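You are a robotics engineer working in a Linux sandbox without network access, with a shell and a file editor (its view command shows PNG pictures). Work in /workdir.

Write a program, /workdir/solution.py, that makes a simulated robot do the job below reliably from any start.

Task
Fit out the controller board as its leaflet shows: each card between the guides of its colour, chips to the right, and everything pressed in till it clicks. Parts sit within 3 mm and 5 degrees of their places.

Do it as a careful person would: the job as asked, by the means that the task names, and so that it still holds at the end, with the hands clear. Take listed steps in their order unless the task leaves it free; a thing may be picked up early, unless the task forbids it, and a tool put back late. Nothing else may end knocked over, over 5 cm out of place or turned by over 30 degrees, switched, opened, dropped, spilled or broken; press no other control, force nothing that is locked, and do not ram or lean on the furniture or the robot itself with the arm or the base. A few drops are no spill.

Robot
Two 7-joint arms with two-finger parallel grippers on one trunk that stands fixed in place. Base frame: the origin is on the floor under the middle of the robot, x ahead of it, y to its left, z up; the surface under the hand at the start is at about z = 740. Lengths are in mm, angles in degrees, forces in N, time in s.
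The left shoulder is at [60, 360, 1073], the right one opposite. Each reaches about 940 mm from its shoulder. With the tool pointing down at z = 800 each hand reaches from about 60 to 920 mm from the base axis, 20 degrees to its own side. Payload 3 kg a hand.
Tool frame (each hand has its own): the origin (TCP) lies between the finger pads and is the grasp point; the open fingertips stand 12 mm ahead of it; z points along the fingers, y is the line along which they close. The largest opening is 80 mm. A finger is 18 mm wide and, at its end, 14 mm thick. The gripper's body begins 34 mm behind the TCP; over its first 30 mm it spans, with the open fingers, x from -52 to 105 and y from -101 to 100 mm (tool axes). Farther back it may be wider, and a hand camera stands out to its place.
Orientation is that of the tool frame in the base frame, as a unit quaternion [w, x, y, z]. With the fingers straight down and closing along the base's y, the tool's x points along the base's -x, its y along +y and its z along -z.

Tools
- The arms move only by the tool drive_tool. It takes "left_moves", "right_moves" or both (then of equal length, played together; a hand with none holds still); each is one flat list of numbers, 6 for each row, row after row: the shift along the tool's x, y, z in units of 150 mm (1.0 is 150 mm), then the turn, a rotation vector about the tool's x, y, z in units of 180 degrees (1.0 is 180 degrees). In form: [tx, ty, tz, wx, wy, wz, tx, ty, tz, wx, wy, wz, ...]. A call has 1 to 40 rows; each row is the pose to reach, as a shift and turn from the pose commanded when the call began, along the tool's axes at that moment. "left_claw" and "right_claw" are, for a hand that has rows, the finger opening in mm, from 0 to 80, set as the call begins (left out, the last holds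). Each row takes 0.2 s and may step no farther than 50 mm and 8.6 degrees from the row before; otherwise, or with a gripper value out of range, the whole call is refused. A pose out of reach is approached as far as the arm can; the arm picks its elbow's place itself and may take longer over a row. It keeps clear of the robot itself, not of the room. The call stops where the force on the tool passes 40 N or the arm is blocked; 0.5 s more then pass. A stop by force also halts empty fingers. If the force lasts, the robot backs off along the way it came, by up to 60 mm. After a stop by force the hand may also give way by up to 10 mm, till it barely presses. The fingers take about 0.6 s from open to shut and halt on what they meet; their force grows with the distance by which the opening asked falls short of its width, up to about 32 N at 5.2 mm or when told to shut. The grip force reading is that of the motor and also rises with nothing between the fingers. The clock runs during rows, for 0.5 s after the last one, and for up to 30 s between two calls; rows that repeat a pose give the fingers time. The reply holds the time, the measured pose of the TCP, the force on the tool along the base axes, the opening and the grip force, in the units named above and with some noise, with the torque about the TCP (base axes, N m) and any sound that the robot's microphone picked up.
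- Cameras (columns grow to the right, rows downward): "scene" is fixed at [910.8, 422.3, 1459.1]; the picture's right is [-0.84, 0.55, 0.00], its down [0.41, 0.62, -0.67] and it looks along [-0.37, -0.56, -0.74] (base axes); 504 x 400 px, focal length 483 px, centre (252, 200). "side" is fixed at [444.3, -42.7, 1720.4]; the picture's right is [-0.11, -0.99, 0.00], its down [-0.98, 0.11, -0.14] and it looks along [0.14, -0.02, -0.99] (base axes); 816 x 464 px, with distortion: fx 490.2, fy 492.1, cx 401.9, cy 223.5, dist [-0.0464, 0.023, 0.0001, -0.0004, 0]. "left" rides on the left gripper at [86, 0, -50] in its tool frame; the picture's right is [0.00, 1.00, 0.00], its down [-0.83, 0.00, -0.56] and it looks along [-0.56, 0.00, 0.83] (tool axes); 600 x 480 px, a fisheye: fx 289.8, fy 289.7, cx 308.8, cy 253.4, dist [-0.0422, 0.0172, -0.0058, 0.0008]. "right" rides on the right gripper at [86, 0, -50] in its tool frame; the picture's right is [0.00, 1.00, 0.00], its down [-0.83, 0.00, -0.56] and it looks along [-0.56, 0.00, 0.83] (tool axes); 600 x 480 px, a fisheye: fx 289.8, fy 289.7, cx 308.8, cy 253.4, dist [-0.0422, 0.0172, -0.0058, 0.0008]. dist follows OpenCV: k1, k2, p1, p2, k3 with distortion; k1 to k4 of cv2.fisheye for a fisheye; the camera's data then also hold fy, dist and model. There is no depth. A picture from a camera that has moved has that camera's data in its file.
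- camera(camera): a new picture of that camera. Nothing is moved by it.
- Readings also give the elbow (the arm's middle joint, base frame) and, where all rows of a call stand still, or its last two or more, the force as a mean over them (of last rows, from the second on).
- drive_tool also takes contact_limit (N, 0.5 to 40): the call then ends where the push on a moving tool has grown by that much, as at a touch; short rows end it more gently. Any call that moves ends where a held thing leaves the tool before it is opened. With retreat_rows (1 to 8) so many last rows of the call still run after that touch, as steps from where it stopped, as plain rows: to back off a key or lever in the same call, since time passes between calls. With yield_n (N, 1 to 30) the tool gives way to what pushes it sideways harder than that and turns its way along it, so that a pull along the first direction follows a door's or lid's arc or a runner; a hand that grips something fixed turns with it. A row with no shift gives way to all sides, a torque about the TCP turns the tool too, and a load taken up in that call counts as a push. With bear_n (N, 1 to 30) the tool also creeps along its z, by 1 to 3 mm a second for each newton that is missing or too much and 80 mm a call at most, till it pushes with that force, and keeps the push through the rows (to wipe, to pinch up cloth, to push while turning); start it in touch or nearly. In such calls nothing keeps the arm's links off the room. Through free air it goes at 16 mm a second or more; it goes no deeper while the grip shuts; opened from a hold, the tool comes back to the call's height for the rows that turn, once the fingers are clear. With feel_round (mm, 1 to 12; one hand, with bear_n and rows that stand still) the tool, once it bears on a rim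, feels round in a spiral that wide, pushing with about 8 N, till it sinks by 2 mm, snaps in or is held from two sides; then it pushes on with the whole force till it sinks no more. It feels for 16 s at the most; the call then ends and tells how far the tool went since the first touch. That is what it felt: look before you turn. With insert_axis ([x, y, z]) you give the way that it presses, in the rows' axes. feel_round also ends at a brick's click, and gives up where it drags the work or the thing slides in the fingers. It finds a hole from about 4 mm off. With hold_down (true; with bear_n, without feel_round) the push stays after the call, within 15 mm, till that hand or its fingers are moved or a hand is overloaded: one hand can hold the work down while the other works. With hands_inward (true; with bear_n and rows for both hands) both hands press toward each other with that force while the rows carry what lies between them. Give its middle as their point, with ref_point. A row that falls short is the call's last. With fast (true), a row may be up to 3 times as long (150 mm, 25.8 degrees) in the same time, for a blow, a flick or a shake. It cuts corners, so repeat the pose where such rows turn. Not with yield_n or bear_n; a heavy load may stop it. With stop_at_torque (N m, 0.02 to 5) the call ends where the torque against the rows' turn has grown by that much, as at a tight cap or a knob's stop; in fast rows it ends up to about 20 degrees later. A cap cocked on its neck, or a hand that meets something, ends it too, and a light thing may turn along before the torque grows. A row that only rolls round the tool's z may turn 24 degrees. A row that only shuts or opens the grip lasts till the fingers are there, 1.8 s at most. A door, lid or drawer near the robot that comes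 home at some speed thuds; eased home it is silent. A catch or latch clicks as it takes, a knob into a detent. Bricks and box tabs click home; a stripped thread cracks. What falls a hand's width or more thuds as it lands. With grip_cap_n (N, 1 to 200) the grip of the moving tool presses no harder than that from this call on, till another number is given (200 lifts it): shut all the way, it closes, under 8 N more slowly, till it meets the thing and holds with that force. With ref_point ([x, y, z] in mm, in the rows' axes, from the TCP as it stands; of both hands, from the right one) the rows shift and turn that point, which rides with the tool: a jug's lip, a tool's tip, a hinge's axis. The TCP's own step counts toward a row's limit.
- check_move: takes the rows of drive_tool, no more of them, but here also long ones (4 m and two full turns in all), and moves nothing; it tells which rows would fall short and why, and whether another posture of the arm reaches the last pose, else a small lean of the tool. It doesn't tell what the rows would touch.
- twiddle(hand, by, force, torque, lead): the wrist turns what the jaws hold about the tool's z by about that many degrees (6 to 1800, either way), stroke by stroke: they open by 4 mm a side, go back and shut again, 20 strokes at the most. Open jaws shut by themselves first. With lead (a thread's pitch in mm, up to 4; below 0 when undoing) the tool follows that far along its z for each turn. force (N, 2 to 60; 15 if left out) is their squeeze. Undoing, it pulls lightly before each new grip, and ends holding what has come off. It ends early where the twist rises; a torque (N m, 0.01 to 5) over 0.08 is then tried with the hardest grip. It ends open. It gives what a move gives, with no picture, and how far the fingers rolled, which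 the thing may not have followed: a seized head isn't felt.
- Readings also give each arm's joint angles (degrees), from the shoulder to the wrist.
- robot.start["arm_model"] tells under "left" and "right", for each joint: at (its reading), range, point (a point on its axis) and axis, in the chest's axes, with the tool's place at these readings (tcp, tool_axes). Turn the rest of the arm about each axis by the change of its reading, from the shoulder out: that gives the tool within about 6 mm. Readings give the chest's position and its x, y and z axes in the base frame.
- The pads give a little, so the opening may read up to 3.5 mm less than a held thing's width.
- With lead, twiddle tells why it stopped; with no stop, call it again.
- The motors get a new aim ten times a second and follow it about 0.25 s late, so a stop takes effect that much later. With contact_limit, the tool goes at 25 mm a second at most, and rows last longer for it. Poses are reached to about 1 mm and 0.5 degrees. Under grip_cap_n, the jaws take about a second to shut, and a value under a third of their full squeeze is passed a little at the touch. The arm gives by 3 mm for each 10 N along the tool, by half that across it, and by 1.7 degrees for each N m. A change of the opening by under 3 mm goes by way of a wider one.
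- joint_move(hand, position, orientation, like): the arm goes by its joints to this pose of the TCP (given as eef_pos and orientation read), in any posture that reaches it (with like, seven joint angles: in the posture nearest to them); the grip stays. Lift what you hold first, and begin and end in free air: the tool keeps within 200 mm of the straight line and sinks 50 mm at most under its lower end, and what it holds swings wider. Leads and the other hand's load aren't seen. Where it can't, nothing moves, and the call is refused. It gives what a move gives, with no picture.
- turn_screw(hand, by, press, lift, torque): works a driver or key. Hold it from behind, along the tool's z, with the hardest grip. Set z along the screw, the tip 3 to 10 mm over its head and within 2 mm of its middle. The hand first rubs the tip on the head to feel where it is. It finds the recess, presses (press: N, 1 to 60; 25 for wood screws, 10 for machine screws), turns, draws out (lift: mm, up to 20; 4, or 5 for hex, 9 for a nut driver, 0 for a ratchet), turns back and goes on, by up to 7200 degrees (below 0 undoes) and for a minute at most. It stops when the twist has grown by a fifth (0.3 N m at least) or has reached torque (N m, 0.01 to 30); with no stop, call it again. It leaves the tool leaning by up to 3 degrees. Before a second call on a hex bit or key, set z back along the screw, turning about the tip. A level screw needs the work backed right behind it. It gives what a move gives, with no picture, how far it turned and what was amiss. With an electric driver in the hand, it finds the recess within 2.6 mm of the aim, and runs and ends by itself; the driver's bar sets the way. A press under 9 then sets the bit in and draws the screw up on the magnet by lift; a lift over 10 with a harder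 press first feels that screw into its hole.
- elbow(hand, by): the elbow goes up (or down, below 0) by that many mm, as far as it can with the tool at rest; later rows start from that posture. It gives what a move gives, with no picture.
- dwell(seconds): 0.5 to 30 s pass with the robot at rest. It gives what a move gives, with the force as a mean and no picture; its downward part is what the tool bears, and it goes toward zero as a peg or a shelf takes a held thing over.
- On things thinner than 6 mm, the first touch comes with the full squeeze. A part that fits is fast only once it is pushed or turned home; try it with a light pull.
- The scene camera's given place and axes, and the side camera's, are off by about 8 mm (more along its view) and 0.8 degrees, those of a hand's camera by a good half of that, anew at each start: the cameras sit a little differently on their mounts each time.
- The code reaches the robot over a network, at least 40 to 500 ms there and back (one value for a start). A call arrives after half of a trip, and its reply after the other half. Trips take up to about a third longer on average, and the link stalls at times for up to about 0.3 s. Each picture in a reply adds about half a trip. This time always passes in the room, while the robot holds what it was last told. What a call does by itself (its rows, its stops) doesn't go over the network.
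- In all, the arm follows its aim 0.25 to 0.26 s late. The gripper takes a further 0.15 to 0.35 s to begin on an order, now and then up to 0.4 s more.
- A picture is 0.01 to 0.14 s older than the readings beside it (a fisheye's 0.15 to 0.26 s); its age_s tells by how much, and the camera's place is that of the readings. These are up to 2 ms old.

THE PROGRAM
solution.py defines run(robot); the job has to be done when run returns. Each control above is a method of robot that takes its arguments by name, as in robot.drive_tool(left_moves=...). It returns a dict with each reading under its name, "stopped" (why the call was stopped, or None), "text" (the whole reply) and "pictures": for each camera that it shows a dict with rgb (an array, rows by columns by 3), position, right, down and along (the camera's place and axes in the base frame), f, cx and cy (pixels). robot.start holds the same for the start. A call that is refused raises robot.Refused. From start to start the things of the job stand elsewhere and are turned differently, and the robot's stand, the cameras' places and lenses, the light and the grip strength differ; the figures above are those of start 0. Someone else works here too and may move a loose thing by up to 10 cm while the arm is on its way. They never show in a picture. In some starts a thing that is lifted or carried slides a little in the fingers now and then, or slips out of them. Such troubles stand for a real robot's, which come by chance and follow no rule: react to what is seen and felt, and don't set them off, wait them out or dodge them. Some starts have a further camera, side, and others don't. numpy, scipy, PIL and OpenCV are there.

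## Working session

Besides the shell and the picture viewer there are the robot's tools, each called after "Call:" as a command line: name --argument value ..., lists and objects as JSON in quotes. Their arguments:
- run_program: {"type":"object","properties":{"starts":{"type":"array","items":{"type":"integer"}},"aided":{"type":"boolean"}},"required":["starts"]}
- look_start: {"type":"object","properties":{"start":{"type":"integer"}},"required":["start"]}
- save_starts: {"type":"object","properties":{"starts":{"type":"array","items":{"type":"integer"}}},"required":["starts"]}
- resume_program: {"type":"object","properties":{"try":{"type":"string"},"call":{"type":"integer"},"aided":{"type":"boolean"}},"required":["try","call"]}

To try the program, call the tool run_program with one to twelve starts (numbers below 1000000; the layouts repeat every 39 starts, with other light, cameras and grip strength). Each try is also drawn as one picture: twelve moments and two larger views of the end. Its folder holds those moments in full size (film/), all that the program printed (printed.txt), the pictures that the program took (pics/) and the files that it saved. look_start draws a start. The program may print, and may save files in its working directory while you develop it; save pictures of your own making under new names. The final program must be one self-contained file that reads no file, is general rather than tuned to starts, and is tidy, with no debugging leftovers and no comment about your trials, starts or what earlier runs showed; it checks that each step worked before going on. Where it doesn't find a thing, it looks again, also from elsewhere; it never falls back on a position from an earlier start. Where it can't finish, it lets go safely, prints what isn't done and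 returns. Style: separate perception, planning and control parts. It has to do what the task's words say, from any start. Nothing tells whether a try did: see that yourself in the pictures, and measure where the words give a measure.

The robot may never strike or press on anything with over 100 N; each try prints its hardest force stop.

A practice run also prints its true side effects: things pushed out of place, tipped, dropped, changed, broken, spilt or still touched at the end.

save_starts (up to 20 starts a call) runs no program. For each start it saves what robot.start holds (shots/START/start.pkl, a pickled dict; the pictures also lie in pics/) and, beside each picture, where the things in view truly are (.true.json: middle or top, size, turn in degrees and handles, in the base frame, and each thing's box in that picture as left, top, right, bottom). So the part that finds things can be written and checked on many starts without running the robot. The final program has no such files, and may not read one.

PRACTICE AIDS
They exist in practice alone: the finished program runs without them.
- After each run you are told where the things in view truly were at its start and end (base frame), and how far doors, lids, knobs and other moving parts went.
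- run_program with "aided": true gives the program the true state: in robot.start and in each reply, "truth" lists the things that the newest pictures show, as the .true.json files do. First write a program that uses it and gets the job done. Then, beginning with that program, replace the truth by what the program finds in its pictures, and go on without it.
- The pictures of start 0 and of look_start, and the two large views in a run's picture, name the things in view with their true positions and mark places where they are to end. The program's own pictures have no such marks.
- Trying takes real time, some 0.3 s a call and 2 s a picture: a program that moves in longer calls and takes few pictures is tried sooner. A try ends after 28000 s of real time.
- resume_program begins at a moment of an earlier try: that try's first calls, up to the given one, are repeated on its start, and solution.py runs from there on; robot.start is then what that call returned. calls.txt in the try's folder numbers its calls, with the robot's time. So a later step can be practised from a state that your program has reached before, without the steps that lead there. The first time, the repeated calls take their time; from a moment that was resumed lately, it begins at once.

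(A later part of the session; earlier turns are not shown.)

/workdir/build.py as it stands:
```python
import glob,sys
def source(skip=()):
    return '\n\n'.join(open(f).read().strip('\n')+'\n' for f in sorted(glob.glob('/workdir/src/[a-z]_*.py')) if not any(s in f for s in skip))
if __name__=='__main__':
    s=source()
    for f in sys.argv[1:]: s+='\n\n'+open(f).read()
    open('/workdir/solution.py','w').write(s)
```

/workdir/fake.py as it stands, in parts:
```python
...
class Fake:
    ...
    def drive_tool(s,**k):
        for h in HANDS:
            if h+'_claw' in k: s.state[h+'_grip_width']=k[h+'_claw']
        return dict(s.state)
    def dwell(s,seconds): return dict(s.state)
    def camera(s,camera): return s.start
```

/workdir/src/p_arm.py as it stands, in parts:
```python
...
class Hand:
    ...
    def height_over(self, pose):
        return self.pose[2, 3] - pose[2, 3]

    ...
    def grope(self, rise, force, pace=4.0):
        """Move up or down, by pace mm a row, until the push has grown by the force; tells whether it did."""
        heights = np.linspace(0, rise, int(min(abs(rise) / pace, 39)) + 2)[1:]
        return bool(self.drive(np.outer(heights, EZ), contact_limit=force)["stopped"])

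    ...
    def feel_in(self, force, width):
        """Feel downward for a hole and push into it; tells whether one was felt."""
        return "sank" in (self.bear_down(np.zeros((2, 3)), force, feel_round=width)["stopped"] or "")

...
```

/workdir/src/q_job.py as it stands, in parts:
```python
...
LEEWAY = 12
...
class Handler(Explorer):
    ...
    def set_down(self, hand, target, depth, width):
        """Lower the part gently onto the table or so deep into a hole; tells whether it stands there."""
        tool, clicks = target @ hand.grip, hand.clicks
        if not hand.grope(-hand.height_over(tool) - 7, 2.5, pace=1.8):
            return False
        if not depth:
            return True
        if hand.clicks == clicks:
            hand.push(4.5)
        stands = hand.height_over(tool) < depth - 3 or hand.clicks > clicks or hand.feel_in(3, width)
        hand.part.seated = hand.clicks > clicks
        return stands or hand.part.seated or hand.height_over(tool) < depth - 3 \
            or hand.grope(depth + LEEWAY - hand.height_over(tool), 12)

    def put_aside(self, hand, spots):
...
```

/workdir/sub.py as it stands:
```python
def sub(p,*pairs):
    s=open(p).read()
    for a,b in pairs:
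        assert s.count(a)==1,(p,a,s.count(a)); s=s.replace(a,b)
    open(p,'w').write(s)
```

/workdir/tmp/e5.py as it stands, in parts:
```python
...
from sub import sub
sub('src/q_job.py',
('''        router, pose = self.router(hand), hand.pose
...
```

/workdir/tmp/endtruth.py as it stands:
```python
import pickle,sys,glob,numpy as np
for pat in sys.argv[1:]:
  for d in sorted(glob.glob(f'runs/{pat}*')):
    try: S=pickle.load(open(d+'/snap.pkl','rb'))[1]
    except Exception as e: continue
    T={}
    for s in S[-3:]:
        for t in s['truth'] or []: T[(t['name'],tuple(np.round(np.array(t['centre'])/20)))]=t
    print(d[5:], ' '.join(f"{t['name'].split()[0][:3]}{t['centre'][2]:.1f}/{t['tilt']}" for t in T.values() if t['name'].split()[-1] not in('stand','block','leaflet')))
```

```bash
cd /workdir; cat src/b_shapes.py
```

```text
# ======================================================================================
# Shapes: the things of the job and the hand, built of boxes and upright cylinders
# ======================================================================================

TABLE = 740.0

# Each material's red, green and blue as multiples of the table's, and how much darker and brighter it may look.
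COLOURS = {
    "table": (1.04, 1.04, 1.04, 0.30, 0.15), "circuit": (0.44, 0.60, 0.52, 0.50, 0.20),
    "black": (0.42, 0.38, 0.42, 0.90, 0.25), "white": (1.52, 1.34, 1.42, 0.40, 0.25),
    "yellow": (1.69, 1.19, 0.39, 0.45, 0.20), "orange": (1.50, 0.69, 0.33, 0.45, 0.20),
    "red": (1.25, 0.37, 0.38, 0.45, 0.20), "green": (0.49, 0.84, 0.58, 0.45, 0.20),
    "blue": (0.37, 0.56, 1.08, 0.35, 0.20), "purple": (0.59, 0.33, 0.75, 0.40, 0.25),
    "navy": (0.25, 0.29, 0.48, 0.35, 0.20), "brass": (0.72, 0.56, 0.36, 0.40, 0.35),
}
MATERIALS = (*COLOURS, "unknown")
GROUND, CIRCUIT, UNKNOWN = map(MATERIALS.index, ("table", "circuit", "unknown"))
# A material, another that it is easily taken for, and how much that one counts for it.
LOOKALIKES = (("circuit", "green", 0.7), ("green", "circuit", 0.3), ("blue", "navy", 0.7), ("navy", "blue", 0.5),
              ("white", "black", 0.3), ("yellow", "brass", 0.5), ("brass", "yellow", 0.7))


@dataclass
class Solids:
    pose: np.ndarray
    half: np.ndarray
    round: np.ndarray
    material: np.ndarray

    def at(self, pose):
        return Solids(pose @ self.pose, self.half, self.round, self.material)

    def cast(self, origin, rays):
        """For rays from one point: how far the first solid is, and its material (-1 for none)."""
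        offset = self.pose[:, :3, 3] - origin
        clear = (offset ** 2).sum(1) - (self.half ** 2).sum(1)
        ray, solid = np.nonzero(rays @ offset.T > np.where(clear > 0, np.sqrt(np.abs(clear)), -np.inf))
        start = -np.einsum("si,sij->sj", offset, self.pose[:, :3, :3])
        way = np.einsum("ni,nij->nj", rays[ray], self.pose[solid, :3, :3])
        reach = pierce(start[solid], way, self.half[solid], self.round[solid])
        hits = np.flatnonzero(np.isfinite(reach))
        hits = hits[np.argsort(-reach[hits])]
        distance, material = np.full(len(rays), np.inf), np.full(len(rays), -1)
        distance[ray[hits]], material[ray[hits]] = reach[hits], self.material[solid[hits]]
        return distance, material

    def contains(self, point):
        return (np.abs(carry(inverse(self.pose), point)) < self.half).all(1).any()

    def lattice(self, step, inset=0.0, skin=False):
        """Points that fill the solids or cover their skin, and each point's material."""
        points, materials = [], []
        for pose, half, is_round, material in zip(self.pose, self.half, self.round, self.material):
            half = np.maximum(half - inset, 0)
            local = grid(*(spread(-h, h, step) for h in half))
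            if skin:
                local = local[(np.abs(local) >= half - 1e-6).any(1)]
            if is_round:
                local[:, :2] = unit(local[:, :2]) * np.abs(local[:, :2]).max(1, keepdims=True)
            points.append(carry(pose, local))
            materials.append(np.full(len(local), material))
        return np.vstack(points), np.concatenate(materials)

    def surface(self, count):
        """About so many points spread evenly over the faces: place, normal times area, and material."""
        areas = 4 * self.half.prod(1, keepdims=True) / self.half * np.where(self.round, np.pi / 4, 1)[:, None]
        ends = np.cumsum(np.repeat(areas, 2))
        face = np.searchsorted(ends, (np.arange(count) + 0.5) / count * ends[-1])
        solid, normals = face // 6, np.eye(3)[face // 2 % 3] * (face % 2 * 2 - 1)[:, None]
        local = np.where(normals, normals, np.outer(np.arange(count), [0.8192, 0.6710, 0.5497]) % 1 * 2 - 1)
        rounded = self.round[solid]
        local[rounded, :2] = unit(local[rounded, :2]) * np.abs(local[rounded, :2]).max(1, keepdims=True)
        normals = np.where((rounded & (normals[:, 2] == 0))[:, None], local * [1, 1, 0], normals)
        points, normals = np.einsum("nij,knj->kni", self.pose[solid, :3, :3], [local * self.half[solid], normals])
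        return points + self.pose[solid, :3, 3], normals * ends[-1] / count, self.material[solid]

    def outline(self, step):
        """Points on the edges: place, direction, the normals of both faces, material and smoothness."""
        rows = []
        for pose, half, is_round, material in zip(self.pose, self.half, self.round, self.material):
            local = []
            if is_round:
                for angle in range(0, 360, 15):
                    out, before, after = turn(np.outer([angle, angle - 7.5, angle + 7.5], EZ)) @ EX
                    local += [(out * half + up * half, np.cross(EZ, out), out, up, 0) for up in (EZ, -EZ)]
                    local += [(out * half + z * EZ, EZ, before, after, 1) for z in stations(half[2], step)]
            else:
                for i, a, b in itertools.product(range(3), (-1, 1), (-1, 1)):
                    along, first, second = np.roll(np.eye(3), -i, 0) * [[1], [a], [b]]
                    local += [((first + second) * half + s * along, along, first, second, 0)
                              for s in stations(half[i], step)]
            rows += [[*carry(pose, point), *(np.array(ways) @ pose[:3, :3].T).ravel(), material, smooth]
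                     for point, *ways, smooth in local]
        return np.array(rows)


def stations(half, step):
    """Places along an edge, short of its corners."""
    if half < 2:
        return []
    count = int(np.ceil((2 * half - 2) / step))
    return (np.arange(count) + 0.5) / count * (2 * half - 2) - half + 1


def pierce(start, way, half, is_round):
    """How far rays go before they enter a box or cylinder, all in that solid's own frame."""
    way = np.where(np.abs(way) < 1e-9, 1e-9, way)
    middle, span = -start / way, half / np.abs(way)
    enter, leave = (middle - span).max(-1), (middle + span).min(-1)
    square = (way[..., :2] ** 2).sum(-1)
    middle = -(start * way)[..., :2].sum(-1) / square
    room = half[..., 0] ** 2 - ((start + middle[..., None] * way)[..., :2] ** 2).sum(-1)
    span = np.sign(room) * np.sqrt(np.abs(room) / square)
    enter = np.where(is_round, np.maximum(enter, middle - span), enter)
    leave = np.where(is_round, np.minimum(leave, middle + span), leave)
    return np.where((enter < leave) & (enter > 0), enter, np.inf)


def box(material, size, heights, at=(0, 0), is_round=False):
    return Solids(frame([[*at, np.mean(heights)]]), np.array([[*size, heights[1] - heights[0]]]) / 2,
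                  np.array([is_round]), np.array([MATERIALS.index(material)]))


def cylinder(material, radius, heights, at=(0, 0)):
    return box(material, (2 * radius, 2 * radius), heights, at, True)


def hole(size, height, at, is_round=False, material="black"):
    """An opening in a face at this height, as the eye sees it."""
    return box(material, size, (height - 0.1, height + 0.1), at, is_round)


def rim(material, size, width, height):
    """A flat frame, so wide, around a rectangle."""
    (x, y), heights = size, (height - 1, height)
    return [box(material, (width, y), heights, (side * (x + width) / 2, 0)) for side in (-1, 1)] + [
        box(material, (x, width), heights, (0, side * (y + width) / 2)) for side in (-1, 1)]


def join(groups):
    return Solids(*(np.concatenate(values) for values in zip(*(vars(group).values() for group in groups))))


UPRIGHT, INVERTED = (0, 0, 0), (180, 0, 0)
ON_FACE, ON_END = (90, 0, 0), (0, 90, 0)
WAYS = unit(np.array([way for way in grid(*[range(-2, 3)] * 3) if np.abs(way).max() == 2]))


class Shape:
    """A rigid thing. Its frame lies under its middle, with z upward and x along its longer side.

    The first solid is the one to grip. A turn about z by 360 / turns leaves the shape as it is.
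    """

    def __init__(self, solids, turns=1, rests=(UPRIGHT,), entry=0.0, step=3.0):
        self.solids, self.turns, self.entry = join(solids), turns, entry
        self.body, self.half = self.solids.pose[0, :3, 3], self.solids.half[0]
        self.colour = self.solids.material[0]
        self.edges = self.solids.outline(step)
        self.edges = self.edges[self.edges[:, 12] != UNKNOWN]
        self.skin = self.solids.lattice(max(step, 4), skin=True)[0]
        hull = ConvexHull(self.skin)
        self.corners, self.shadow = self.skin[hull.vertices], hull.area / 4
        self.height = round(self.skin[:, 2].max())
        self.rests = frame(rotation=turn(rests))
        self.spins = yawed((0, 0, 0), np.arange(turns) * 360 / turns)

    @cached_property
    def patches(self):
        """Bits of the skin: place, normal times area, material, and from which of the WAYS each is seen."""
        points, normals, materials = self.solids.surface(600)
        seen = np.transpose([self.solids.cast(eye, unit(points - eye))[0] > np.linalg.norm(points - eye, axis=1) - 0.05
                             for eye in WAYS * 2000])
        kept = np.flatnonzero(seen.any(1))
        kept = kept[np.linspace(0, len(kept) - 1, 240).astype(int)]
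        unhidden = seen[kept] | (normals[kept] @ WAYS.T < 0)
        return points[kept], normals[kept] * seen.any(1).sum() / 240, materials[kept], unhidden.T

    def clearance(self, poses):
        """How high the lowest point is above the table."""
        return (poses[..., 2, :3] @ self.corners.T).min(-1) + poses[..., 2, 3] - TABLE

    def resting(self, rest, place, yaw):
        """The pose on the table, with the body over the place."""
        pose = yawed((*place, TABLE), yaw) @ rest @ frame(-self.body)
        return shifted(pose, -np.multiply.outer(self.clearance(pose), EZ))


def card_shape(colour):
    """On its back, a card leans on its tab; on its face it lies on its heat sink, if it has one."""
    solids = [box(colour, (44, 13), (69, 84)), box("circuit", (70, 1.6), (8, 70)),
              box("brass", (36, 1.6), (0, 8), (-8.5, 0))]
    if colour == "white":
        solids += [box("black", (30, 3), (28, 58), (0, -2.3))]
    else:
        solids += [box("black", (32, 9), (28, 60), (-8, -5.3)), box("unknown", (8, 9), (35, 55), (18, -5.3))]
    return Shape(solids, 1, (86.2 * EX if colour == "white" else ON_FACE, -85.5 * EX), entry=44, step=4)


def plug_shape(colour, length, loop):
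    return Shape([box(colour, (length, 14), (11, 28)), box(colour, (length - 3.5, 9.5), (0, 11)),
                  box("black", (loop, 3), (35, 38))]
                 + [box("black", (3, 3), (28, 35), (side * (loop - 3) / 2, 0)) for side in (-1, 1)],
                 2, (UPRIGHT, ON_FACE, ON_END), entry=10)


def can_shape(colour, radius, height):
    return Shape([cylinder(colour, radius, (0, height)), hole((1.7 * radius,) * 2, height, (0, 0), True, "white")],
                 24, (UPRIGHT, ON_FACE, INVERTED), entry=10)


CARD_COLOURS = ("white", "red", "yellow", "green", "blue")
SHAPES = {f"{colour} card": card_shape(colour) for colour in CARD_COLOURS}
SHAPES.update({
    "relay": Shape([box("white", (28, 21), (11, 44))]
                   + [box("brass", (6, 1), (0, 11), at) for at in grid((-8.5, 8.5), (-7, 7))],
                   2, (UPRIGHT, ON_FACE, ON_END, INVERTED), entry=10.5),
    "memory cell": can_shape("purple", 8.5, 34),
    "capacitor": can_shape("navy", 15, 46),
    "fuse": Shape([box("yellow", (29, 9), (10, 30))]
                  + [box("white", (8, 1.2), (0, 10), (x, 0)) for x in (-8.5, 8.5)],
                  2, (ON_FACE, ON_END, INVERTED), entry=10.5),
    "orange plug": plug_shape("orange", 21, 11),
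    "green plug": plug_shape("green", 33, 25),
})

CARD_SLOTS = [(18, 145 - 36 * i) for i in range(5)]
RELAY_SOCKETS, FUSE_SOCKETS = [(43, -48), (43, -95)], [(-6, -48), (-6, -95)]
CELL_SOCKET, CAPACITOR_SOCKET, ORANGE_SOCKET, GREEN_SOCKET = (-25, -143), (40, -143), (-55, -98), (-55, -40)

# The leaflet's steps: what goes in, and its pose on the board when it has clicked home.
STEPS = [(f"{colour} card", frame((*at, 15))) for colour, at in zip(CARD_COLOURS, CARD_SLOTS)]
STEPS += [("relay", frame((*at, 15))) for at in RELAY_SOCKETS]
STEPS += [("memory cell", frame((*CELL_SOCKET, 13))), ("capacitor", frame((*CAPACITOR_SOCKET, 13)))]
STEPS += [("fuse", frame((*at, 15))) for at in FUSE_SOCKETS]
STEPS += [("orange plug", yawed((*ORANGE_SOCKET, 15), 90)), ("green plug", yawed((*GREEN_SOCKET, 15), 90))]


def board_shape():
    solids = [box("circuit", (150, 340), (9, 12)), box("black", (164, 364), (0, 4))]
    for colour, (x, y) in zip(CARD_COLOURS, CARD_SLOTS):
        solids += [box("black", (61, 9), (12, 24), (x, y))]
        solids += [box(colour, (4.5, 11), (12, 66), (x + dx, y)) for dx in (-38, 38)]
        solids += [box("white", (4, 4), (12, 66), at) for at in grid((-33.7, 33.7), (-3.5, 3.5)) + (x, y)]
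    for at in RELAY_SOCKETS:
        solids += [box("black", (31, 25.5), (12, 25.4), at)]
    for at in FUSE_SOCKETS:
        solids += [box("black", (32, 13.5), (12, 25.4), at)]
    solids += [cylinder("black", 11.5, (12, 23), CELL_SOCKET), cylinder("white", 18.5, (12, 23), CAPACITOR_SOCKET),
               hole((30.6, 30.6), 23, CAPACITOR_SOCKET, True, "brass"),
               box("orange", (18, 26.5), (12, 25), ORANGE_SOCKET), hole((11, 19), 25, ORANGE_SOCKET),
               box("green", (18, 38), (12, 25), GREEN_SOCKET), hole((11, 31), 25, GREEN_SOCKET)]
    return Shape(solids, step=6)


BLOCK_POCKETS, BLOCK_SLOTS = (58.75, 11.75), (-28.6, -62.7)
STAND_SLOTS, SLOT_FLOOR, CARD_LEAN = range(-72, 73, 36), 5, frame(rotation=turn(3 * EX))
LEAFLET_LEAN = frame(rotation=turn(27 * EY))
SHAPES.update({
    "board": board_shape(),
    "board's rim": Shape(rim("circuit", (110, 300), 20, 12) + rim("table", (168, 368), 12, 1), step=6),
    "block": Shape([box("white", (50, 157.4), (0, 15))] + [hole((25, 17), 15, (0, y)) for y in BLOCK_POCKETS]
                   + [hole((26.4, 2.6), 15, (0, y)) for y in BLOCK_SLOTS], step=5),
    "stand": Shape([box("black", (82, 180), (0, 27))], 2, step=6),
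    "leaflet": Shape([box("unknown", (140, 420), (0, 297), (70, 0)).at(LEAFLET_LEAN)], step=30),
    "leaflet's foot": Shape([box("white", (1, 420), (0, 24)).at(LEAFLET_LEAN), box("table", (14, 420), (0, 1), (-7, 0))]
                            + [box("table", (50, 50), (0, 1), (30, y)) for y in (-235, 235)], step=6),
})


def hand_solids(opening):
    """The two fingers, and the rest of the hand, in the tool frame."""
    fingers = [box("unknown", (18, thick), heights, (0, side * (opening + thick) / 2)) for side in (-1, 1)
               for thick, heights in ((14, (-3, 12)), (16, (-7, -3)), (18.5, (-11, -7)), (21.5, (-16, -11)),
                                      (25, (-34, -16)))]
    rest = [box("unknown", (44, 204), (-55, -34)), box("unknown", (64, 206), (-100, -55)),
            box("unknown", (26, 34), (-85, -46), (-40, 0)), box("unknown", (20, 32), (-85, -50), (88, 0)),
            box("unknown", (82, 32), (-95, -62), (71, 0)), cylinder("unknown", 50, (-150, -100))]
    return join(fingers), join(rest)
```

```bash
cd /workdir; cat tmp/rot.py; python tmp/rot.py 021 022 023 029 030 2>&1 | tail -40; ls runs | tail -20
```

```text
import sys,glob,re,numpy as np,collections
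H=collections.defaultdict(list)
for pat in sys.argv[1:]:
  for d in sorted(glob.glob(f'runs/{pat}*')):
    for l in open(d+'/log.txt').read().split('\n'):
        if l.startswith('PICK'): kind=re.match(r'PICK #\d+ (.*?) \[',l).group(1); pk=l; way=None
        m=re.search(r'PLACE #\d+ (\w+) tool(\S+) tilt(\d+)',l)
        if m: way=m.group(1); pl=l
        m=re.search(r'TRUE (\S+) tilt (\d+) vs (\d+)',l)
        if m and way in('home','loosely'):
            e=abs(int(m.group(2))-int(m.group(3))); H['card' if 'card' in kind else kind].append(min(e,9))
            if e>=3 and 'card' not in kind: print(d[5:],pk[5:],'=>',pl.split()[2],pl.split()[-2],l.strip())
for k,v in H.items(): print(k,len(v),np.bincount(v))
021_start535 #442 memory cell [449.6,10.,748.3] right w17 open31 tilt45 cost7.6 => home tilt45 v77 TRUE [0.8,0.4,1.1] tilt 3 vs 0
021_start535 #442 memory cell [449.6,10.,748.3] right w17 open31 tilt45 cost7.6 => home tilt45 v78 TRUE [3.2,0.3,-1.9] tilt 3 vs 0
021_start535 #442 memory cell [449.6,10.,748.3] right w17 open31 tilt45 cost7.6 => home tilt45 v79 TRUE [3.8,-0.3,-1.2] tilt 3 vs 0
023_start563 #456 fuse [675.,-174.2,765.] right w9 open23 tilt40 cost9.8 => home tilt40 v67 TRUE [-1.4,0.5,1.8] tilt 3 vs 0
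023_start567 #389 fuse [574.4,-281.,765.] right w9 open23 tilt40 cost8.8 => home tilt40 v65 TRUE [-1.5,0.6,0.5] tilt 3 vs 0
023_start567 #435 fuse [380.,10.,744.5] right w29 open43 tilt50 cost19.3 => loosely tilt40 v69 TRUE [-1.2,0.1,0.6] tilt 3 vs 0
023_start567 #435 fuse [380.,10.,744.5] right w29 open43 tilt50 cost19.3 => loosely tilt40 v70 TRUE [-1.2,-0.3,0.7] tilt 3 vs 0
023_start568 #390 memory cell [698.4,-5.3,757.] right w17 open31 tilt5 cost4.4 => home tilt5 v66 TRUE [50.9,-13.1,108.] tilt 120 vs 0
030_start606 #692 green plug [883.8,-397.7,759.5] right w14 open28 tilt35 cost10.5 => home tilt35 v97 TRUE [1.8,-0.4,1.4] tilt 5 vs 0
030_start613 #384 fuse [815.1,-129.7,762.5] right w29 open35 tilt4 cost17.0 => loosely tilt5 v57 TRUE [0.4,0.4,-10.2] tilt 179 vs 0
card 232 [109 116   6   0   0   0   0   0   0   1]
relay 100 [83 15  2]
memory cell 54 [43  6  1  3  0  0  0  0  0  1]
capacitor 53 [46  7]
fuse 105 [72 26  2  4  0  0  0  0  0  1]
orange plug 47 [40  6  1]
green plug 43 [30 11  1  0  0  1]
028_start528
029_start528
029_start531
029_start539
029_start568
030_start593
030_start595
030_start598
030_start602
030_start604
030_start606
030_start607
030_start612
030_start613
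030_start615
030_start620
030_start623
031_start606
032_start606
033_start606
```

```bash
cd /workdir; tail -45 solution.py; cat res.py; cat runs/033_start606/printed.txt | tail -20; grep -n -A22 "PICK #692" runs/030_start606/log.txt | cut -c1-170
```

```text
TURN=[-3,0,0]
import numpy as np, re
from scipy.spatial.transform import Rotation
def run(robot):
    S = {}
    def show(r, tag, pic=True):
        S['r'] = r
        t = [(t['tilt'], t['foot_top_z'][1]) for t in robot.camera(camera='right')['truth'] if 'green loop' in t['name']] if pic else ''
        if t: print(tag, r['right_eef_pos'], r['right_wrist_force'], re.findall(r'heard:[^\n]*', r['text']), t)
        return r
    r = show(robot.dwell(seconds=0.5), 'start')
    def R():
        w, x, y, z = S['r']['right_orientation']; return Rotation.from_quat([x, y, z, w]).as_matrix()
    def rows(P): return np.hstack([np.array(P, float) @ R() / 150, np.zeros((len(P), 3))]).ravel().tolist()
    turn = np.array(TURN) @ R() / 180
    foot = (np.array([665, -150, r['right_eef_pos'][2] - 34]) - r['right_eef_pos']) @ R()
    r = show(robot.drive_tool(right_moves=[0, 0, 0, *turn], ref_point=foot.tolist()), 'turned')
    r = show(robot.drive_tool(right_moves=rows([[0, 0, -k * 2.5] for k in range(1, 12)]), contact_limit=3), 'touch')
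    place = np.array(r['right_eef_pos'][:2])
    for k in range(70):
        step = [*(place - r['right_eef_pos'][:2] + np.array(r['right_wrist_force'][:2]) / 4) * (1 if r['right_eef_pos'][2] > 791.2 else 0.15), -1.2 if r['right_eef_pos'][2] > 791.2 else -0.25]
        r = robot.drive_tool(right_moves=rows([step])); click = 'snap' in r['text']
        show(r, 'push', click or r['right_eef_pos'][2] < 790.4)
        if click or r['right_wrist_force'][2] > 24: break

"""python res.py RUN N [extra.py]: build a dev solution that goes on from snap N of a run; prints the call to resume at."""
import sys,pickle,base64,zlib,numpy as np
from build import source
run,n=sys.argv[1],int(sys.argv[2])
colours,S=pickle.load(open(f'runs/{run}/snap.pkl','rb')); s={k:v for k,v in S[n].items() if k not in('pic','truth')}
def plain(v):
    if isinstance(v,dict): return {k:plain(x) for k,x in v.items()}
    if isinstance(v,list): return [plain(x) for x in v]
    if isinstance(v,np.ndarray): return 'ARR'+repr(v.tolist())+'RRA'
    if isinstance(v,np.generic): return v.item()
    return v
text=repr(plain([colours,s])).replace("'ARR","np.array(").replace("RRA'",")")
pre=open('tmp/m.py').read()+f'''
COL,STATE={text}
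_init=Job.__init__
def _resumed(self,robot):
    r=robot.dwell(seconds=0.5)
    robot.start=dict(r,arm_model=MODEL['arm_model'],pictures={{h:robot.camera(camera=h)['pictures'][h] for h in HANDS}})
    _init(self,robot); sc=self.scene; sc.table_colours,sc.errors=COL,STATE['errors']
    sc.board.pose,sc.leaflet.pose=STATE['board'],STATE['leaflet']
    T=[Thing(**t) for t in STATE['things']]; sc.stand,sc.block,sc.parts=T[0],T[1],T[2:]
    if STATE['kind']:
        h=self.hands[STATE['hand']]; h.part=[t for t in T if t.held][0]; h.grip=STATE['grip']; h.first_down=-h.pose[2,:3]
Job.__init__=_resumed
'''
open('solution.py','w').write(source()+'\n\n'+pre+''.join('\n\n'+open(f).read() for f in ['log.py']+sys.argv[3:]))
print('call',s['call'],open(f'runs/{run}/calls.txt').read().split('\n')[s['call']-1])
start [665.7, -153.8, 808.1] [-0.2, -0.4, -0.3] [] [(5, 814.0)]
turned [665.1, -152.2, 807.9] [0.7, -0.3, -0.2] [] [(8, 815.0)]
touch [665.2, -151.5, 795.5] [0.2, -0.5, -0.5] [] [(8, 802.0)]
push [664.8, -151.0, 790.3] [-0.5, 2.9, 14.9] [] [(7, 797.0)]
push [664.9, -151.1, 790.2] [-1.2, 1.1, 15.7] [] [(7, 797.0)]
push [664.9, -151.1, 790.1] [-2.0, 2.1, 14.9] [] [(7, 796.0)]
push [664.9, -151.1, 790.1] [-0.7, 2.3, 14.9] [] [(7, 796.0)]
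push [664.9, -151.2, 790.0] [-1.0, 1.7, 14.0] [] [(7, 796.0)]
push [664.9, -151.2, 790.0] [-0.8, 3.1, 15.6] [] [(6, 796.0)]
push [664.9, -151.3, 790.0] [-0.9, 2.4, 15.1] [] [(6, 796.0)]
push [664.9, -151.7, 789.6] [-1.2, 2.2, 16.8] ['heard: snap'] [(5, 796.0)]
322:PICK #692 green plug [883.8,-397.7,759.5] right w14 open28 tilt35 cost10.5
323-    #693 1045s r drive [665.,-208.,861.9] F[0.8,0.2,0.3] w28.2 
324-    v96 track green plug [-0.2,-0.7,-0.] [0.,-0.,1.] g0.79
325-    #699 1054s r grope4 [879.4,-398.7,770.8] F[0.1,-0.3,-0.2] w28.2 
326-    #700 1055s r drive [879.2,-398.9,771.] F[0.3,-0.5,0.3] w13.4 
327-    #701 1058s r grope2.5 [880.,-398.5,799.4] F[-0.4,-0.6,-0.3] w13.4 
328-  PLACE #703 home tool[665.3,-153.7,786.] tilt35 rel20
329-    v97 TRUE [1.8,-0.4,1.4] tilt 5 vs 0
330-    #709 1067s r grope3 [665.3,-152.9,796.] F[-0.6,1.5,-0.1] w13.4 the force on the tool changed by as much as was as
331-    #710 1068s r drive [665.2,-152.9,796.] F[0.7,1.6,4.] w13.4 
332-    #711 1069s r drive [665.3,-152.2,795.1] F[-2.3,0.5,7.6] w13.4 
333-    #712 1069s r drive [664.9,-152.2,793.4] F[0.2,1.5,7.7] w13.4 
334-    #713 1070s r drive [665.,-152.,792.6] F[-3.4,0.7,11.2] w13.4 
335-    #714 1071s r drive [665.1,-152.4,789.5] F[-3.4,3.1,11.5] w13.4 heard: snap 
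336-    #715 1072s r drive [665.,-152.3,789.5] F[1.7,2.6,-2.4] w13.4 
337-    #716 1073s r drive [665.1,-152.4,789.5] F[0.3,0.2,0.] w20.4 
338-HEIGHTS v98 [-0.1,-0.3,0.2,-0.1,0.1,0.4,0.1,0.8,1.3,0.3,0.4,0.,1.4]
```

```bash
cd /workdir; grep -h "^PRESS" runs/02[1-9]*/log.txt runs/030*/log.txt | awk '{print $3,$4}' | sed 's/right//;s/left//' | sort | uniq -c; cat tmp/pushes.py; python tmp/pushes.py 030 | tail -50 | cut -c1-200; python tmp/endtruth.py 030 | tail -14 | cut -c1-220
```

```text
      1 capacitor 
     19 fuse 
      2 orange plug
      3 red card
     33 relay 
      1 white card
      1 yellow card
import sys,glob,re,numpy as np
for pat in sys.argv[1:]:
  for d in sorted(glob.glob(f'runs/{pat}*')):
    print('==',d); cur=None; out=''
    for l in open(d+'/log.txt').read().split('\n'):
        if l.startswith('PICK'): kind=re.match(r'PICK #\d+ (.*?) \[',l).group(1); w=l.split()[-4]
        if l.startswith(('PICK','PRESS','  PLACE','HEIGHTS')):
            if out: print(out)
            out=''; cur=None
        m=re.search(r'PLACE #\d+ home tool(\S+) tilt(\d+)',l)
        if m and 'card' not in kind: cur=np.array(eval(m.group(1))); out=f'{kind[:6]} {w} t{m.group(2)}:'
        m=re.match(r'PRESS #\d+ (.*) \w+ (\S+) tilt(\d+)',l)
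        if m: cur=np.array(eval(m.group(2))); out=f'PRESS {m.group(1)} t{m.group(3)}:'
        if l.startswith('!!'): out+=' '+l
        if cur is None: continue
        m=re.search(r's [lr] (\S+) (\S+) F(\S+)',l)
        if m:
            p=np.array(eval(m.group(2)))-cur; F=eval(m.group(3))
            if p[2]>25: continue
            if m.group(1)=='drive': out+=f' {p[2]:.1f}/{F[2]:.0f}'
            else: out+=f' {m.group(1)}({p[0]:.1f},{p[1]:.1f},{p[2]:.1f})'
            if 'snap' in l: out+=f' SNAP({p[0]:.1f},{p[1]:.1f}|{F[0]:.0f},{F[1]:.0f})'
== runs/030_start612
 !! #205 something is no longer where it was
PRESS relay t25: grope4(0.7,0.0,6.2) 5.7/1 5.8/2 5.4/7 5.1/9 4.3/13 1.5/10 0.6/14 SNAP(1.2,-0.2|-2,-1) 1.6/0
PRESS relay t25: grope4(-0.3,0.5,6.6) 6.1/0 5.8/5 5.5/6 5.2/8 4.7/11 3.9/14 -0.1/13 SNAP(-0.6,0.3|-0,0) 1.4/-1
memory w17 t5: grope3(0.7,-0.1,9.1) 8.8/3 4.2/-1 2.7/1 0.1/0 SNAP(0.5,1.0|-1,3) 0.1/-0 1.1/0
capaci w30 t35: grope3(-0.8,0.5,9.8) 9.8/3 9.8/7 9.7/10 9.5/13 9.4/18 9.0/3 feel22/3(0.6,1.3,-0.2) SNAP(0.6,1.3|0,0) -0.7/-1
fuse w9 t40: grope3(0.9,0.1,9.4) 9.4/3 7.3/4 5.9/6 5.2/8 4.5/11 3.5/14 -0.2/10 SNAP(0.0,0.3|1,-2) -0.2/0 -0.3/-0
PRESS fuse t15: grope4(1.0,1.0,7.1) 6.4/4 5.7/6 5.3/6 4.1/9 2.2/9 1.3/13 1.1/18 0.1/19 SNAP(-0.1,0.5|-4,-3) 0.0/1
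orange w14 t10: grope3(-0.2,0.2,5.8) 5.8/0 5.8/4 5.7/5 4.7/10 3.9/12 1.7/10 -0.3/11 SNAP(-0.3,0.2|-3,1) -0.2/-7 -0.1/1
green  w14 t15: grope3(0.2,-0.4,8.9) 8.2/3 6.4/4 5.5/7 4.5/10 4.0/13 0.9/10 SNAP(-0.2,-0.2|0,1) 0.8/1 0.2/-0
== runs/030_start613
PRESS relay t25: grope4(-0.1,0.2,6.2) 6.0/2 5.8/6 5.1/8 4.8/12 3.9/13 0.6/11 SNAP(0.5,0.2|-0,-0) 0.6/0
PRESS relay t25: grope4(0.1,-0.4,6.8) 5.9/1 5.7/4 5.4/8 4.8/10 3.9/13 -0.3/11 SNAP(-0.1,-0.3|1,-1) -0.3/1
memory w17 t10: grope3(0.1,0.3,9.4) 9.2/3 4.4/1 1.2/2 0.1/2 SNAP(-0.5,1.1|-1,4) 0.1/2 -0.9/-0
capaci w30 t15: grope3(0.6,0.0,9.8) 9.8/2 9.7/8 9.6/10 9.6/14 4.0/11 1.4/9 -0.4/12 SNAP(0.5,1.3|-1,4) -0.4/0 -0.4/0
PRESS fuse t15: !! #339 something is no longer where it was
 !! #406 the fuse did not go in
fuse w9 t60: grope3(0.5,0.4,9.3) 9.1/3 6.9/4 6.1/6 4.7/9 3.9/13 0.1/10 SNAP(-0.3,0.3|-0,-0) 0.2/-0 0.0/-0
 !! #489 the fingers met something beside the fuse
fuse w9 t40: grope3(-0.1,0.4,9.9) 8.3/3 6.2/4 5.4/8 4.6/10 3.8/12 0.0/10 SNAP(-0.2,0.4|0,-0) 0.0/1 -0.1/-0
orange w21 t10: grope3(-0.2,0.3,7.7) 7.6/3 6.1/5 5.3/8 4.7/10 4.0/12 0.2/10 SNAP(-0.3,0.2|-1,1) 0.1/-1 1.2/-1
green  w33 t5: grope3(-0.3,0.2,6.6) 6.6/2 6.0/4 5.5/8 4.2/11 3.8/11 0.0/11 SNAP(-0.6,0.1|0,-0) 0.1/-0 1.5/-0
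== runs/030_start615
relay w28 t10: grope3(0.2,0.4,8.9) 8.9/4 8.7/6 8.6/10 5.7/9 4.9/10 4.1/15 0.2/12 SNAP(-0.3,0.4|1,-0) 0.1/-3 1.1/1
relay w28 t0: grope3(0.3,-0.1,8.7) 8.7/2 8.7/7 6.3/7 5.1/10 4.6/12 4.1/15 -0.1/12 SNAP(-0.2,0.1|-2,0) -0.1/-2 1.2/0
memory w17 t5: grope3(-0.4,0.7,9.3) 6.6/-0 4.4/-1 2.9/0 0.0/2 SNAP(-0.5,1.1|-0,0) 0.0/2 -0.5/0
capaci w30 t5: grope3(0.0,-0.3,9.4) 7.7/1 6.8/4 5.7/6 5.0/9 4.1/11 0.8/10 SNAP(0.0,-0.5|-2,-1) 0.7/0 0.7/1
fuse w9 t45: grope3(0.7,-0.3,11.6) 11.3/2 9.3/5 8.0/6 6.9/10 5.8/10 3.1/11 SNAP(0.9,-0.4|0,0) 3.2/0 3.7/0
PRESS fuse t0: grope4(-0.2,0.5,7.4) 6.2/3 6.0/7 5.1/9 4.5/10 1.0/9 SNAP(-0.3,1.0|0,1) 1.1/1
 !! #376 the right arm was stopped on its way
orange w14 t5: grope3(0.0,-0.2,9.3) 7.9/4 6.9/5 5.5/7 4.5/10 3.5/13 0.4/10 SNAP(-0.3,-0.2|2,-0) 0.3/1 1.3/-0
green  w14 t15: grope3(-0.1,0.3,11.8) 10.7/3 8.9/4 8.0/8 7.3/10 6.6/12 3.0/10 SNAP(-0.2,0.0|2,2) 3.0/-1 2.7/0
== runs/030_start620
PRESS relay t25: grope4(0.3,-0.3,6.0) 5.9/2 5.8/5 5.3/8 4.8/10 4.2/13 0.1/10 SNAP(0.1,-0.3|0,2) 0.0/1
PRESS relay t25: grope4(0.4,0.3,6.4) 5.9/2 5.5/8 5.1/9 4.4/12 3.8/13 0.1/12 SNAP(0.5,-0.1|-0,-0) 0.0/2
memory w17 t5: grope3(-0.2,-0.4,10.0) 10.0/3 8.3/1 3.1/1 1.3/2 0.2/4 SNAP(0.2,1.1|1,4) 0.2/2 0.1/-0
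capaci w30 t30: grope3(0.3,1.2,8.5) 7.3/2 6.5/4 5.8/5 4.9/9 3.9/11 0.1/9 SNAP(0.5,1.3|1,1) 0.0/1 -0.9/0
fuse w9 t40: grope3(0.2,0.5,7.9) 7.9/2 5.9/4 5.3/5 4.4/8 4.0/11 -0.1/10 SNAP(0.5,0.6|0,2) -0.1/2 -0.1/0
fuse w9 t50: grope3(0.5,0.6,7.1) 8.2/2 7.0/5 5.5/6 4.7/9 4.0/12 -0.1/11 SNAP(0.3,0.7|1,1) 0.0/-3 0.0/-0
orange w21 t10: grope3(0.1,0.5,6.6) 7.7/3 6.8/5 5.6/6 5.0/9 4.0/12 1.3/10 -0.2/15 SNAP(0.2,0.5|-1,-2) -0.2/-4 -0.2/1
green  w14 t15: grope3(0.2,0.6,8.4) 8.4/4 8.3/6 5.8/5 5.1/9 4.4/10 0.1/10 SNAP(0.1,0.6|-2,-1) 0.1/0 -0.1/-0
== runs/030_start623
PRESS relay t25: grope4(0.2,-0.3,5.8) 5.8/3 5.6/7 5.2/8 4.4/10 4.2/13 0.6/12 SNAP(0.4,-0.5|1,-1) 0.8/0
PRESS relay t25: grope4(0.1,0.0,5.8) 5.7/3 5.5/5 5.1/9 4.9/10 4.0/13 1.0/11 SNAP(0.0,-0.2|1,-1) 0.6/0
memory w17 t5: grope3(-0.2,-0.4,9.0) 6.5/0 3.7/-0 1.4/0 0.2/4 SNAP(-0.1,-0.4|-2,-1) 0.2/2 -0.9/-0
capaci w30 t20: grope3(0.4,-0.3,9.3) 7.9/2 6.7/4 5.7/6 5.1/8 4.5/11 1.8/9 0.1/13 SNAP(0.2,-0.1|-4,-0) 0.1/-0 0.1/0
fuse w9 t40: grope3(0.2,-0.2,8.8) 8.7/3 8.5/8 5.7/6 4.9/9 4.0/12 0.8/10 SNAP(-0.3,-0.4|-3,1) 0.7/0 0.8/-1
fuse w9 t50: grope3(-0.1,-0.7,9.1) 9.0/3 8.7/8 5.8/6 5.2/8 4.6/11 0.9/9 SNAP(-0.9,-0.6|-0,0) 0.8/0 1.9/0
orange w21 t5: grope3(0.1,-0.1,8.3) 8.1/4 5.8/4 5.2/8 4.7/11 3.6/14 -0.1/10 SNAP(-0.1,-0.2|-1,-1) -0.1/2 -0.6/-0
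green  w14 t15: grope3(0.0,0.3,7.8) 7.7/4 5.7/7 5.4/7 4.8/8 3.9/13 0.2/10 SNAP(-0.3,0.1|1,-1) 0.2/-2 0.7/-0
030_start593 whi797.0/0 red797.0/0 yel797.0/0 gre797.0/0 blu797.0/0 rel777.0/1 bla770.0/1 rel777.0/2 bla771.0/0 gre774.0/0 ora774.0/1 cap776.0/0 mem770.0/0
030_start595 whi797.0/0 red797.0/0 yel797.0/0 gre797.0/0 blu797.0/0 rel777.0/0 bla770.0/0 rel777.0/0 bla770.0/0 gre775.0/0 ora775.0/0 cap776.0/1 mem770.0/0
030_start598 whi797.0/0 red797.0/0 yel797.0/0 gre797.0/0 blu797.0/0 rel777.0/1 bla771.0/0 rel777.0/1 bla770.0/1 gre774.0/0 ora774.0/0 cap776.0/2 mem770.0/0
030_start602 whi797.0/0 red797.0/0 yel797.0/0 gre797.0/0 blu797.0/0 rel777.0/2 bla770.0/0 rel777.0/1 bla771.0/0 gre775.0/0 ora774.0/1 cap776.0/0 mem770.0/0
030_start604 whi797.0/0 red797.0/0 yel797.0/0 gre797.0/0 blu797.0/0 rel777.0/0 bla770.0/0 rel778.0/1 bla771.0/1 gre775.0/1 ora774.0/1 cap777.0/0 mem770.0/0
030_start606 whi797.0/0 red797.0/0 yel797.0/0 gre797.0/0 blu797.0/0 rel777.0/1 bla770.0/0 rel777.0/0 bla770.0/1 gre775.0/4 ora774.0/0 cap777.0/0 mem770.0/0
030_start607 whi797.0/0 red797.0/0 yel797.0/0 gre797.0/0 blu797.0/0 rel778.0/2 bla770.0/1 rel777.0/1 bla771.0/1 gre774.0/0 ora775.0/0 cap776.0/0 mem770.0/0
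030_start612 whi797.0/0 red797.0/0 yel797.0/0 gre797.0/0 blu797.0/0 rel778.0/2 bla770.0/0 rel777.0/0 bla770.0/0 gre775.0/0 ora774.0/0 cap776.0/0 mem770.0/0
030_start613 whi797.0/0 red797.0/0 yel797.0/0 gre797.0/0 blu797.0/0 rel777.0/0 bla770.0/0 rel777.0/1 bla770.0/0 gre774.0/0 ora774.0/0 cap776.0/0 mem770.0/0
030_start615 whi797.0/0 red797.0/0 yel797.0/0 gre797.0/0 blu797.0/0 rel777.0/0 bla771.0/3 rel777.0/0 bla771.0/0 gre774.0/0 ora774.0/0 cap776.0/0 mem770.0/0
030_start620 whi797.0/0 red797.0/0 yel797.0/0 gre797.0/0 blu797.0/0 rel777.0/0 bla770.0/1 rel777.0/1 bla770.0/0 gre774.0/0 ora774.0/0 cap776.0/0 mem770.0/0
030_start623 whi797.0/0 red797.0/0 yel797.0/0 gre797.0/0 blu797.0/0 rel777.0/0 bla771.0/0 rel777.0/1 bla771.0/1 gre774.0/0 ora774.0/0 cap776.0/0 mem770.0/0
```

```bash
cd /workdir; head -3 runs/033_start606/calls.txt | cut -c1-150; sed -n '707,710p' runs/033_start606/calls.txt | cut -c1-150
cat > solution.py <<'EOF'
TURN=[-3,0,0]
import numpy as np, re
from scipy.spatial.transform import Rotation
def run(robot):
    S = {}
    def show(r, tag, pic=True):
        S['r'] = r
        t = [(t['tilt'], t['foot_top_z'][1], t['centre']) for t in robot.camera(camera='right')['truth'] if 'green loop' in t['name']] if pic else ''
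        print(tag, r['right_eef_pos'], r['right_wrist_force'], r['right_grip_width'], re.findall(r'heard:[^\n]*', r['text']), t)
        return r
    r = show(robot.dwell(seconds=0.5), 'start')
    def R():
        w, x, y, z = S['r']['right_orientation']; return Rotation.from_quat([x, y, z, w]).as_matrix()
    def rows(P): return np.hstack([np.array(P, float) @ R() / 150, np.zeros((len(P), 3))]).ravel().tolist()
    turn = np.array(TURN) @ R() / 180
    foot = (np.array([665, -150, r['right_eef_pos'][2] - 34]) - r['right_eef_pos']) @ R()
    r = show(robot.drive_tool(right_moves=[0, 0, 0, *turn], ref_point=foot.tolist()), 'turned')
    r = show(robot.drive_tool(right_moves=rows([[0, 0, -k * 2.5] for k in range(1, 12)]), contact_limit=3), 'touch')
    def push(force):
        r = S['r']; place = np.array(r['right_eef_pos'][:2]); aim = np.array(r['right_eef_pos'])
        for k in range(12):
            step = np.array([*(place - r['right_eef_pos'][:2] + np.array(r['right_wrist_force'][:2]) / 4), -2.5]); aim = aim + step
            r = robot.drive_tool(right_moves=rows([step])); click = 'snap' in r['text']
            show(r, 'push', click)
            if click or r['right_wrist_force'][2] > force: break
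        return show(robot.drive_tool(right_moves=rows([r['right_eef_pos'] - aim])), 'eased')
    r = push(4.5)
    r = show(robot.drive_tool(right_moves=[0]*6, right_claw=19), 'open')
    r = show(robot.drive_tool(right_moves=[0]*6, right_claw=0), 'shut')
    r = push(17)
EOF
```

```text
1 1.8 s joint_move
2 2.8 s joint_move
3 3.9 s dwell
707 1064.4 s camera
708 1065.5 s joint_move
709 1066.5 s dwell
710 1066.6 s camera
```

Call:
resume_program --try "030_start606" --call 708 --aided true

```text
start 606: the program ran to its end; ended at 1079 s after 20 calls; force stops 0; side effects: ctl brake is still touched; picture: runs/034_start606/film.png
truly, at the start (base frame, mm): white circuit card middle [554.0, 36.0, 787.0], turned -90.0 degrees; red circuit card middle [554.0, -37.0, 787.0], turned -90.0 degrees; yellow circuit card middle [553.0, 107.0, 787.0], turned -90.0 degrees; green circuit card middle [554.0, -1.0, 787.0], turned -90.0 degrees; blue circuit card middle [554.0, 71.0, 787.0], turned -90.0 degrees; relay middle [632.0, -346.0, 762.0], turned 169.0 degrees; blade fuse middle [567.0, -106.0, 744.0], turned -158.0 degrees; relay middle [746.0, -383.0, 762.0], turned -123.0 degrees; blade fuse middle [616.0, -98.0, 745.0], turned 23.0 degrees; green loop plug middle [883.0, -398.0, 759.0], turned 9.0 degrees; orange loop plug middle [534.0, -341.0, 759.0], turned 167.0 degrees; capacitor middle [707.0, -483.0, 763.0], turned -170.0 degrees; memory cell middle [474.0, -150.0, 757.0], turned 115.0 degrees; parts block middle [575.0, -218.0, 747.0], turned -90.0 degrees; card stand middle [554.0, 38.0, 753.0], turned -90.0 degrees; force sensor middle [585.0, 425.0, 752.0], turned -90.0 degrees
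truly, at the end (base frame, mm): white circuit card middle [738.0, 35.0, 797.0], turned -90.0 degrees; red circuit card middle [738.0, -3.0, 797.0], turned -90.0 degrees; yellow circuit card middle [738.0, -39.0, 797.0], turned -90.0 degrees; green circuit card middle [738.0, -75.0, 797.0], turned -90.0 degrees; blue circuit card middle [738.0, -111.0, 797.0], turned -90.0 degrees; relay middle [763.0, -204.0, 777.0], turned 90.0 degrees; blade fuse middle [714.0, -205.0, 770.0], turned 90.0 degrees; relay middle [763.0, -158.0, 777.0], turned 90.0 degrees; blade fuse middle [714.0, -158.0, 770.0], turned -90.0 degrees; green loop plug middle [665.0, -146.0, 778.0], turned 90.0 degrees; orange loop plug middle [665.0, -207.0, 774.0], turned -90.0 degrees; capacitor middle [760.0, -253.0, 777.0], turned -15.0 degrees; memory cell middle [695.0, -253.0, 770.0], turned -49.0 degrees; parts block middle [575.0, -218.0, 747.0], turned -90.0 degrees; card stand middle [554.0, 38.0, 753.0], turned -89.0 degrees; controller leaflet middle [927.0, -126.0, 873.0], turned -87.0 degrees
start [665.7, -153.8, 808.1] [-0.2, -0.4, -0.3] 13.4 [] [(5, 814.0, [666.0, -150.0, 794.0])]
turned [665.1, -152.2, 807.9] [0.7, -0.3, -0.2] 13.4 [] [(8, 815.0, [665.0, -149.0, 794.0])]
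touch [665.2, -151.5, 795.5] [0.2, -0.5, -0.5] 13.4 [] [(8, 802.0, [665.0, -149.0, 781.0])]
push [665.2, -151.5, 795.5] [-1.7, -0.1, 4.9] 13.4 [] 
eased [665.2, -151.5, 795.5] [0.1, 0.5, 0.4] 13.4 [] [(8, 802.0, [665.0, -149.0, 781.0])]
open [665.2, -151.5, 795.5] [0.7, 0.0, -0.1] 19.3 [] [(21, 803.0, [665.0, -144.0, 780.0])]
shut [665.2, -151.5, 795.5] [-0.4, 0.2, 0.1] 13.3 [] [(21, 803.0, [665.0, -144.0, 780.0])]
push [665.2, -151.5, 795.5] [-1.4, 0.6, 2.3] 13.3 [] 
push [664.9, -151.4, 794.8] [-0.4, -0.8, 6.9] 13.3 [] 
push [665.2, -151.6, 794.6] [-3.9, -1.1, 13.5] 13.3 [] 
push [665.3, -153.2, 793.3] [-2.7, -1.3, 15.5] 13.4 [] 
push [665.3, -153.5, 792.9] [-1.4, -3.8, 19.3] 13.3 [] 
eased [665.4, -153.5, 793.0] [1.1, 1.4, 2.2] 13.3 [] [(17, 801.0, [665.0, -146.0, 778.0])]
```

```bash
cd /workdir; python - <<'EOF'
from sub import sub
sub('src/q_job.py',
("""        if not hand.grope(-hand.height_over(tool) - 7, 2.5, pace=1.8):
            return False
        if not depth:
            return True
        if hand.clicks == clicks:
            hand.push(4.5)
        stands = hand.height_over(tool) < depth - 3 or hand.clicks > clicks or hand.feel_in(3, width)
        hand.part.seated = hand.clicks > clicks
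        return stands or hand.part.seated or hand.height_over(tool) < depth - 3 \\
            or hand.grope(depth + LEEWAY - hand.height_over(tool), 12)
""","""        touched = hand.grope(-hand.height_over(tool) - 7, 2.5, pace=1.8)
        if not (touched and depth):
            return touched
        if hand.clicks == clicks:
            hand.push(4.5)
        sank = hand.clicks == clicks and hand.height_over(tool) > depth - 3 and hand.feel_in(3, width)
        hand.part.seated = hand.clicks > clicks
        if sank or hand.part.seated or hand.height_over(tool) < depth - 3:
            return True
        return hand.grope(depth + LEEWAY - hand.height_over(tool), 12)
"""))
EOF
python build.py log.py; python -c "import solution"
```

```text
(no output)
```

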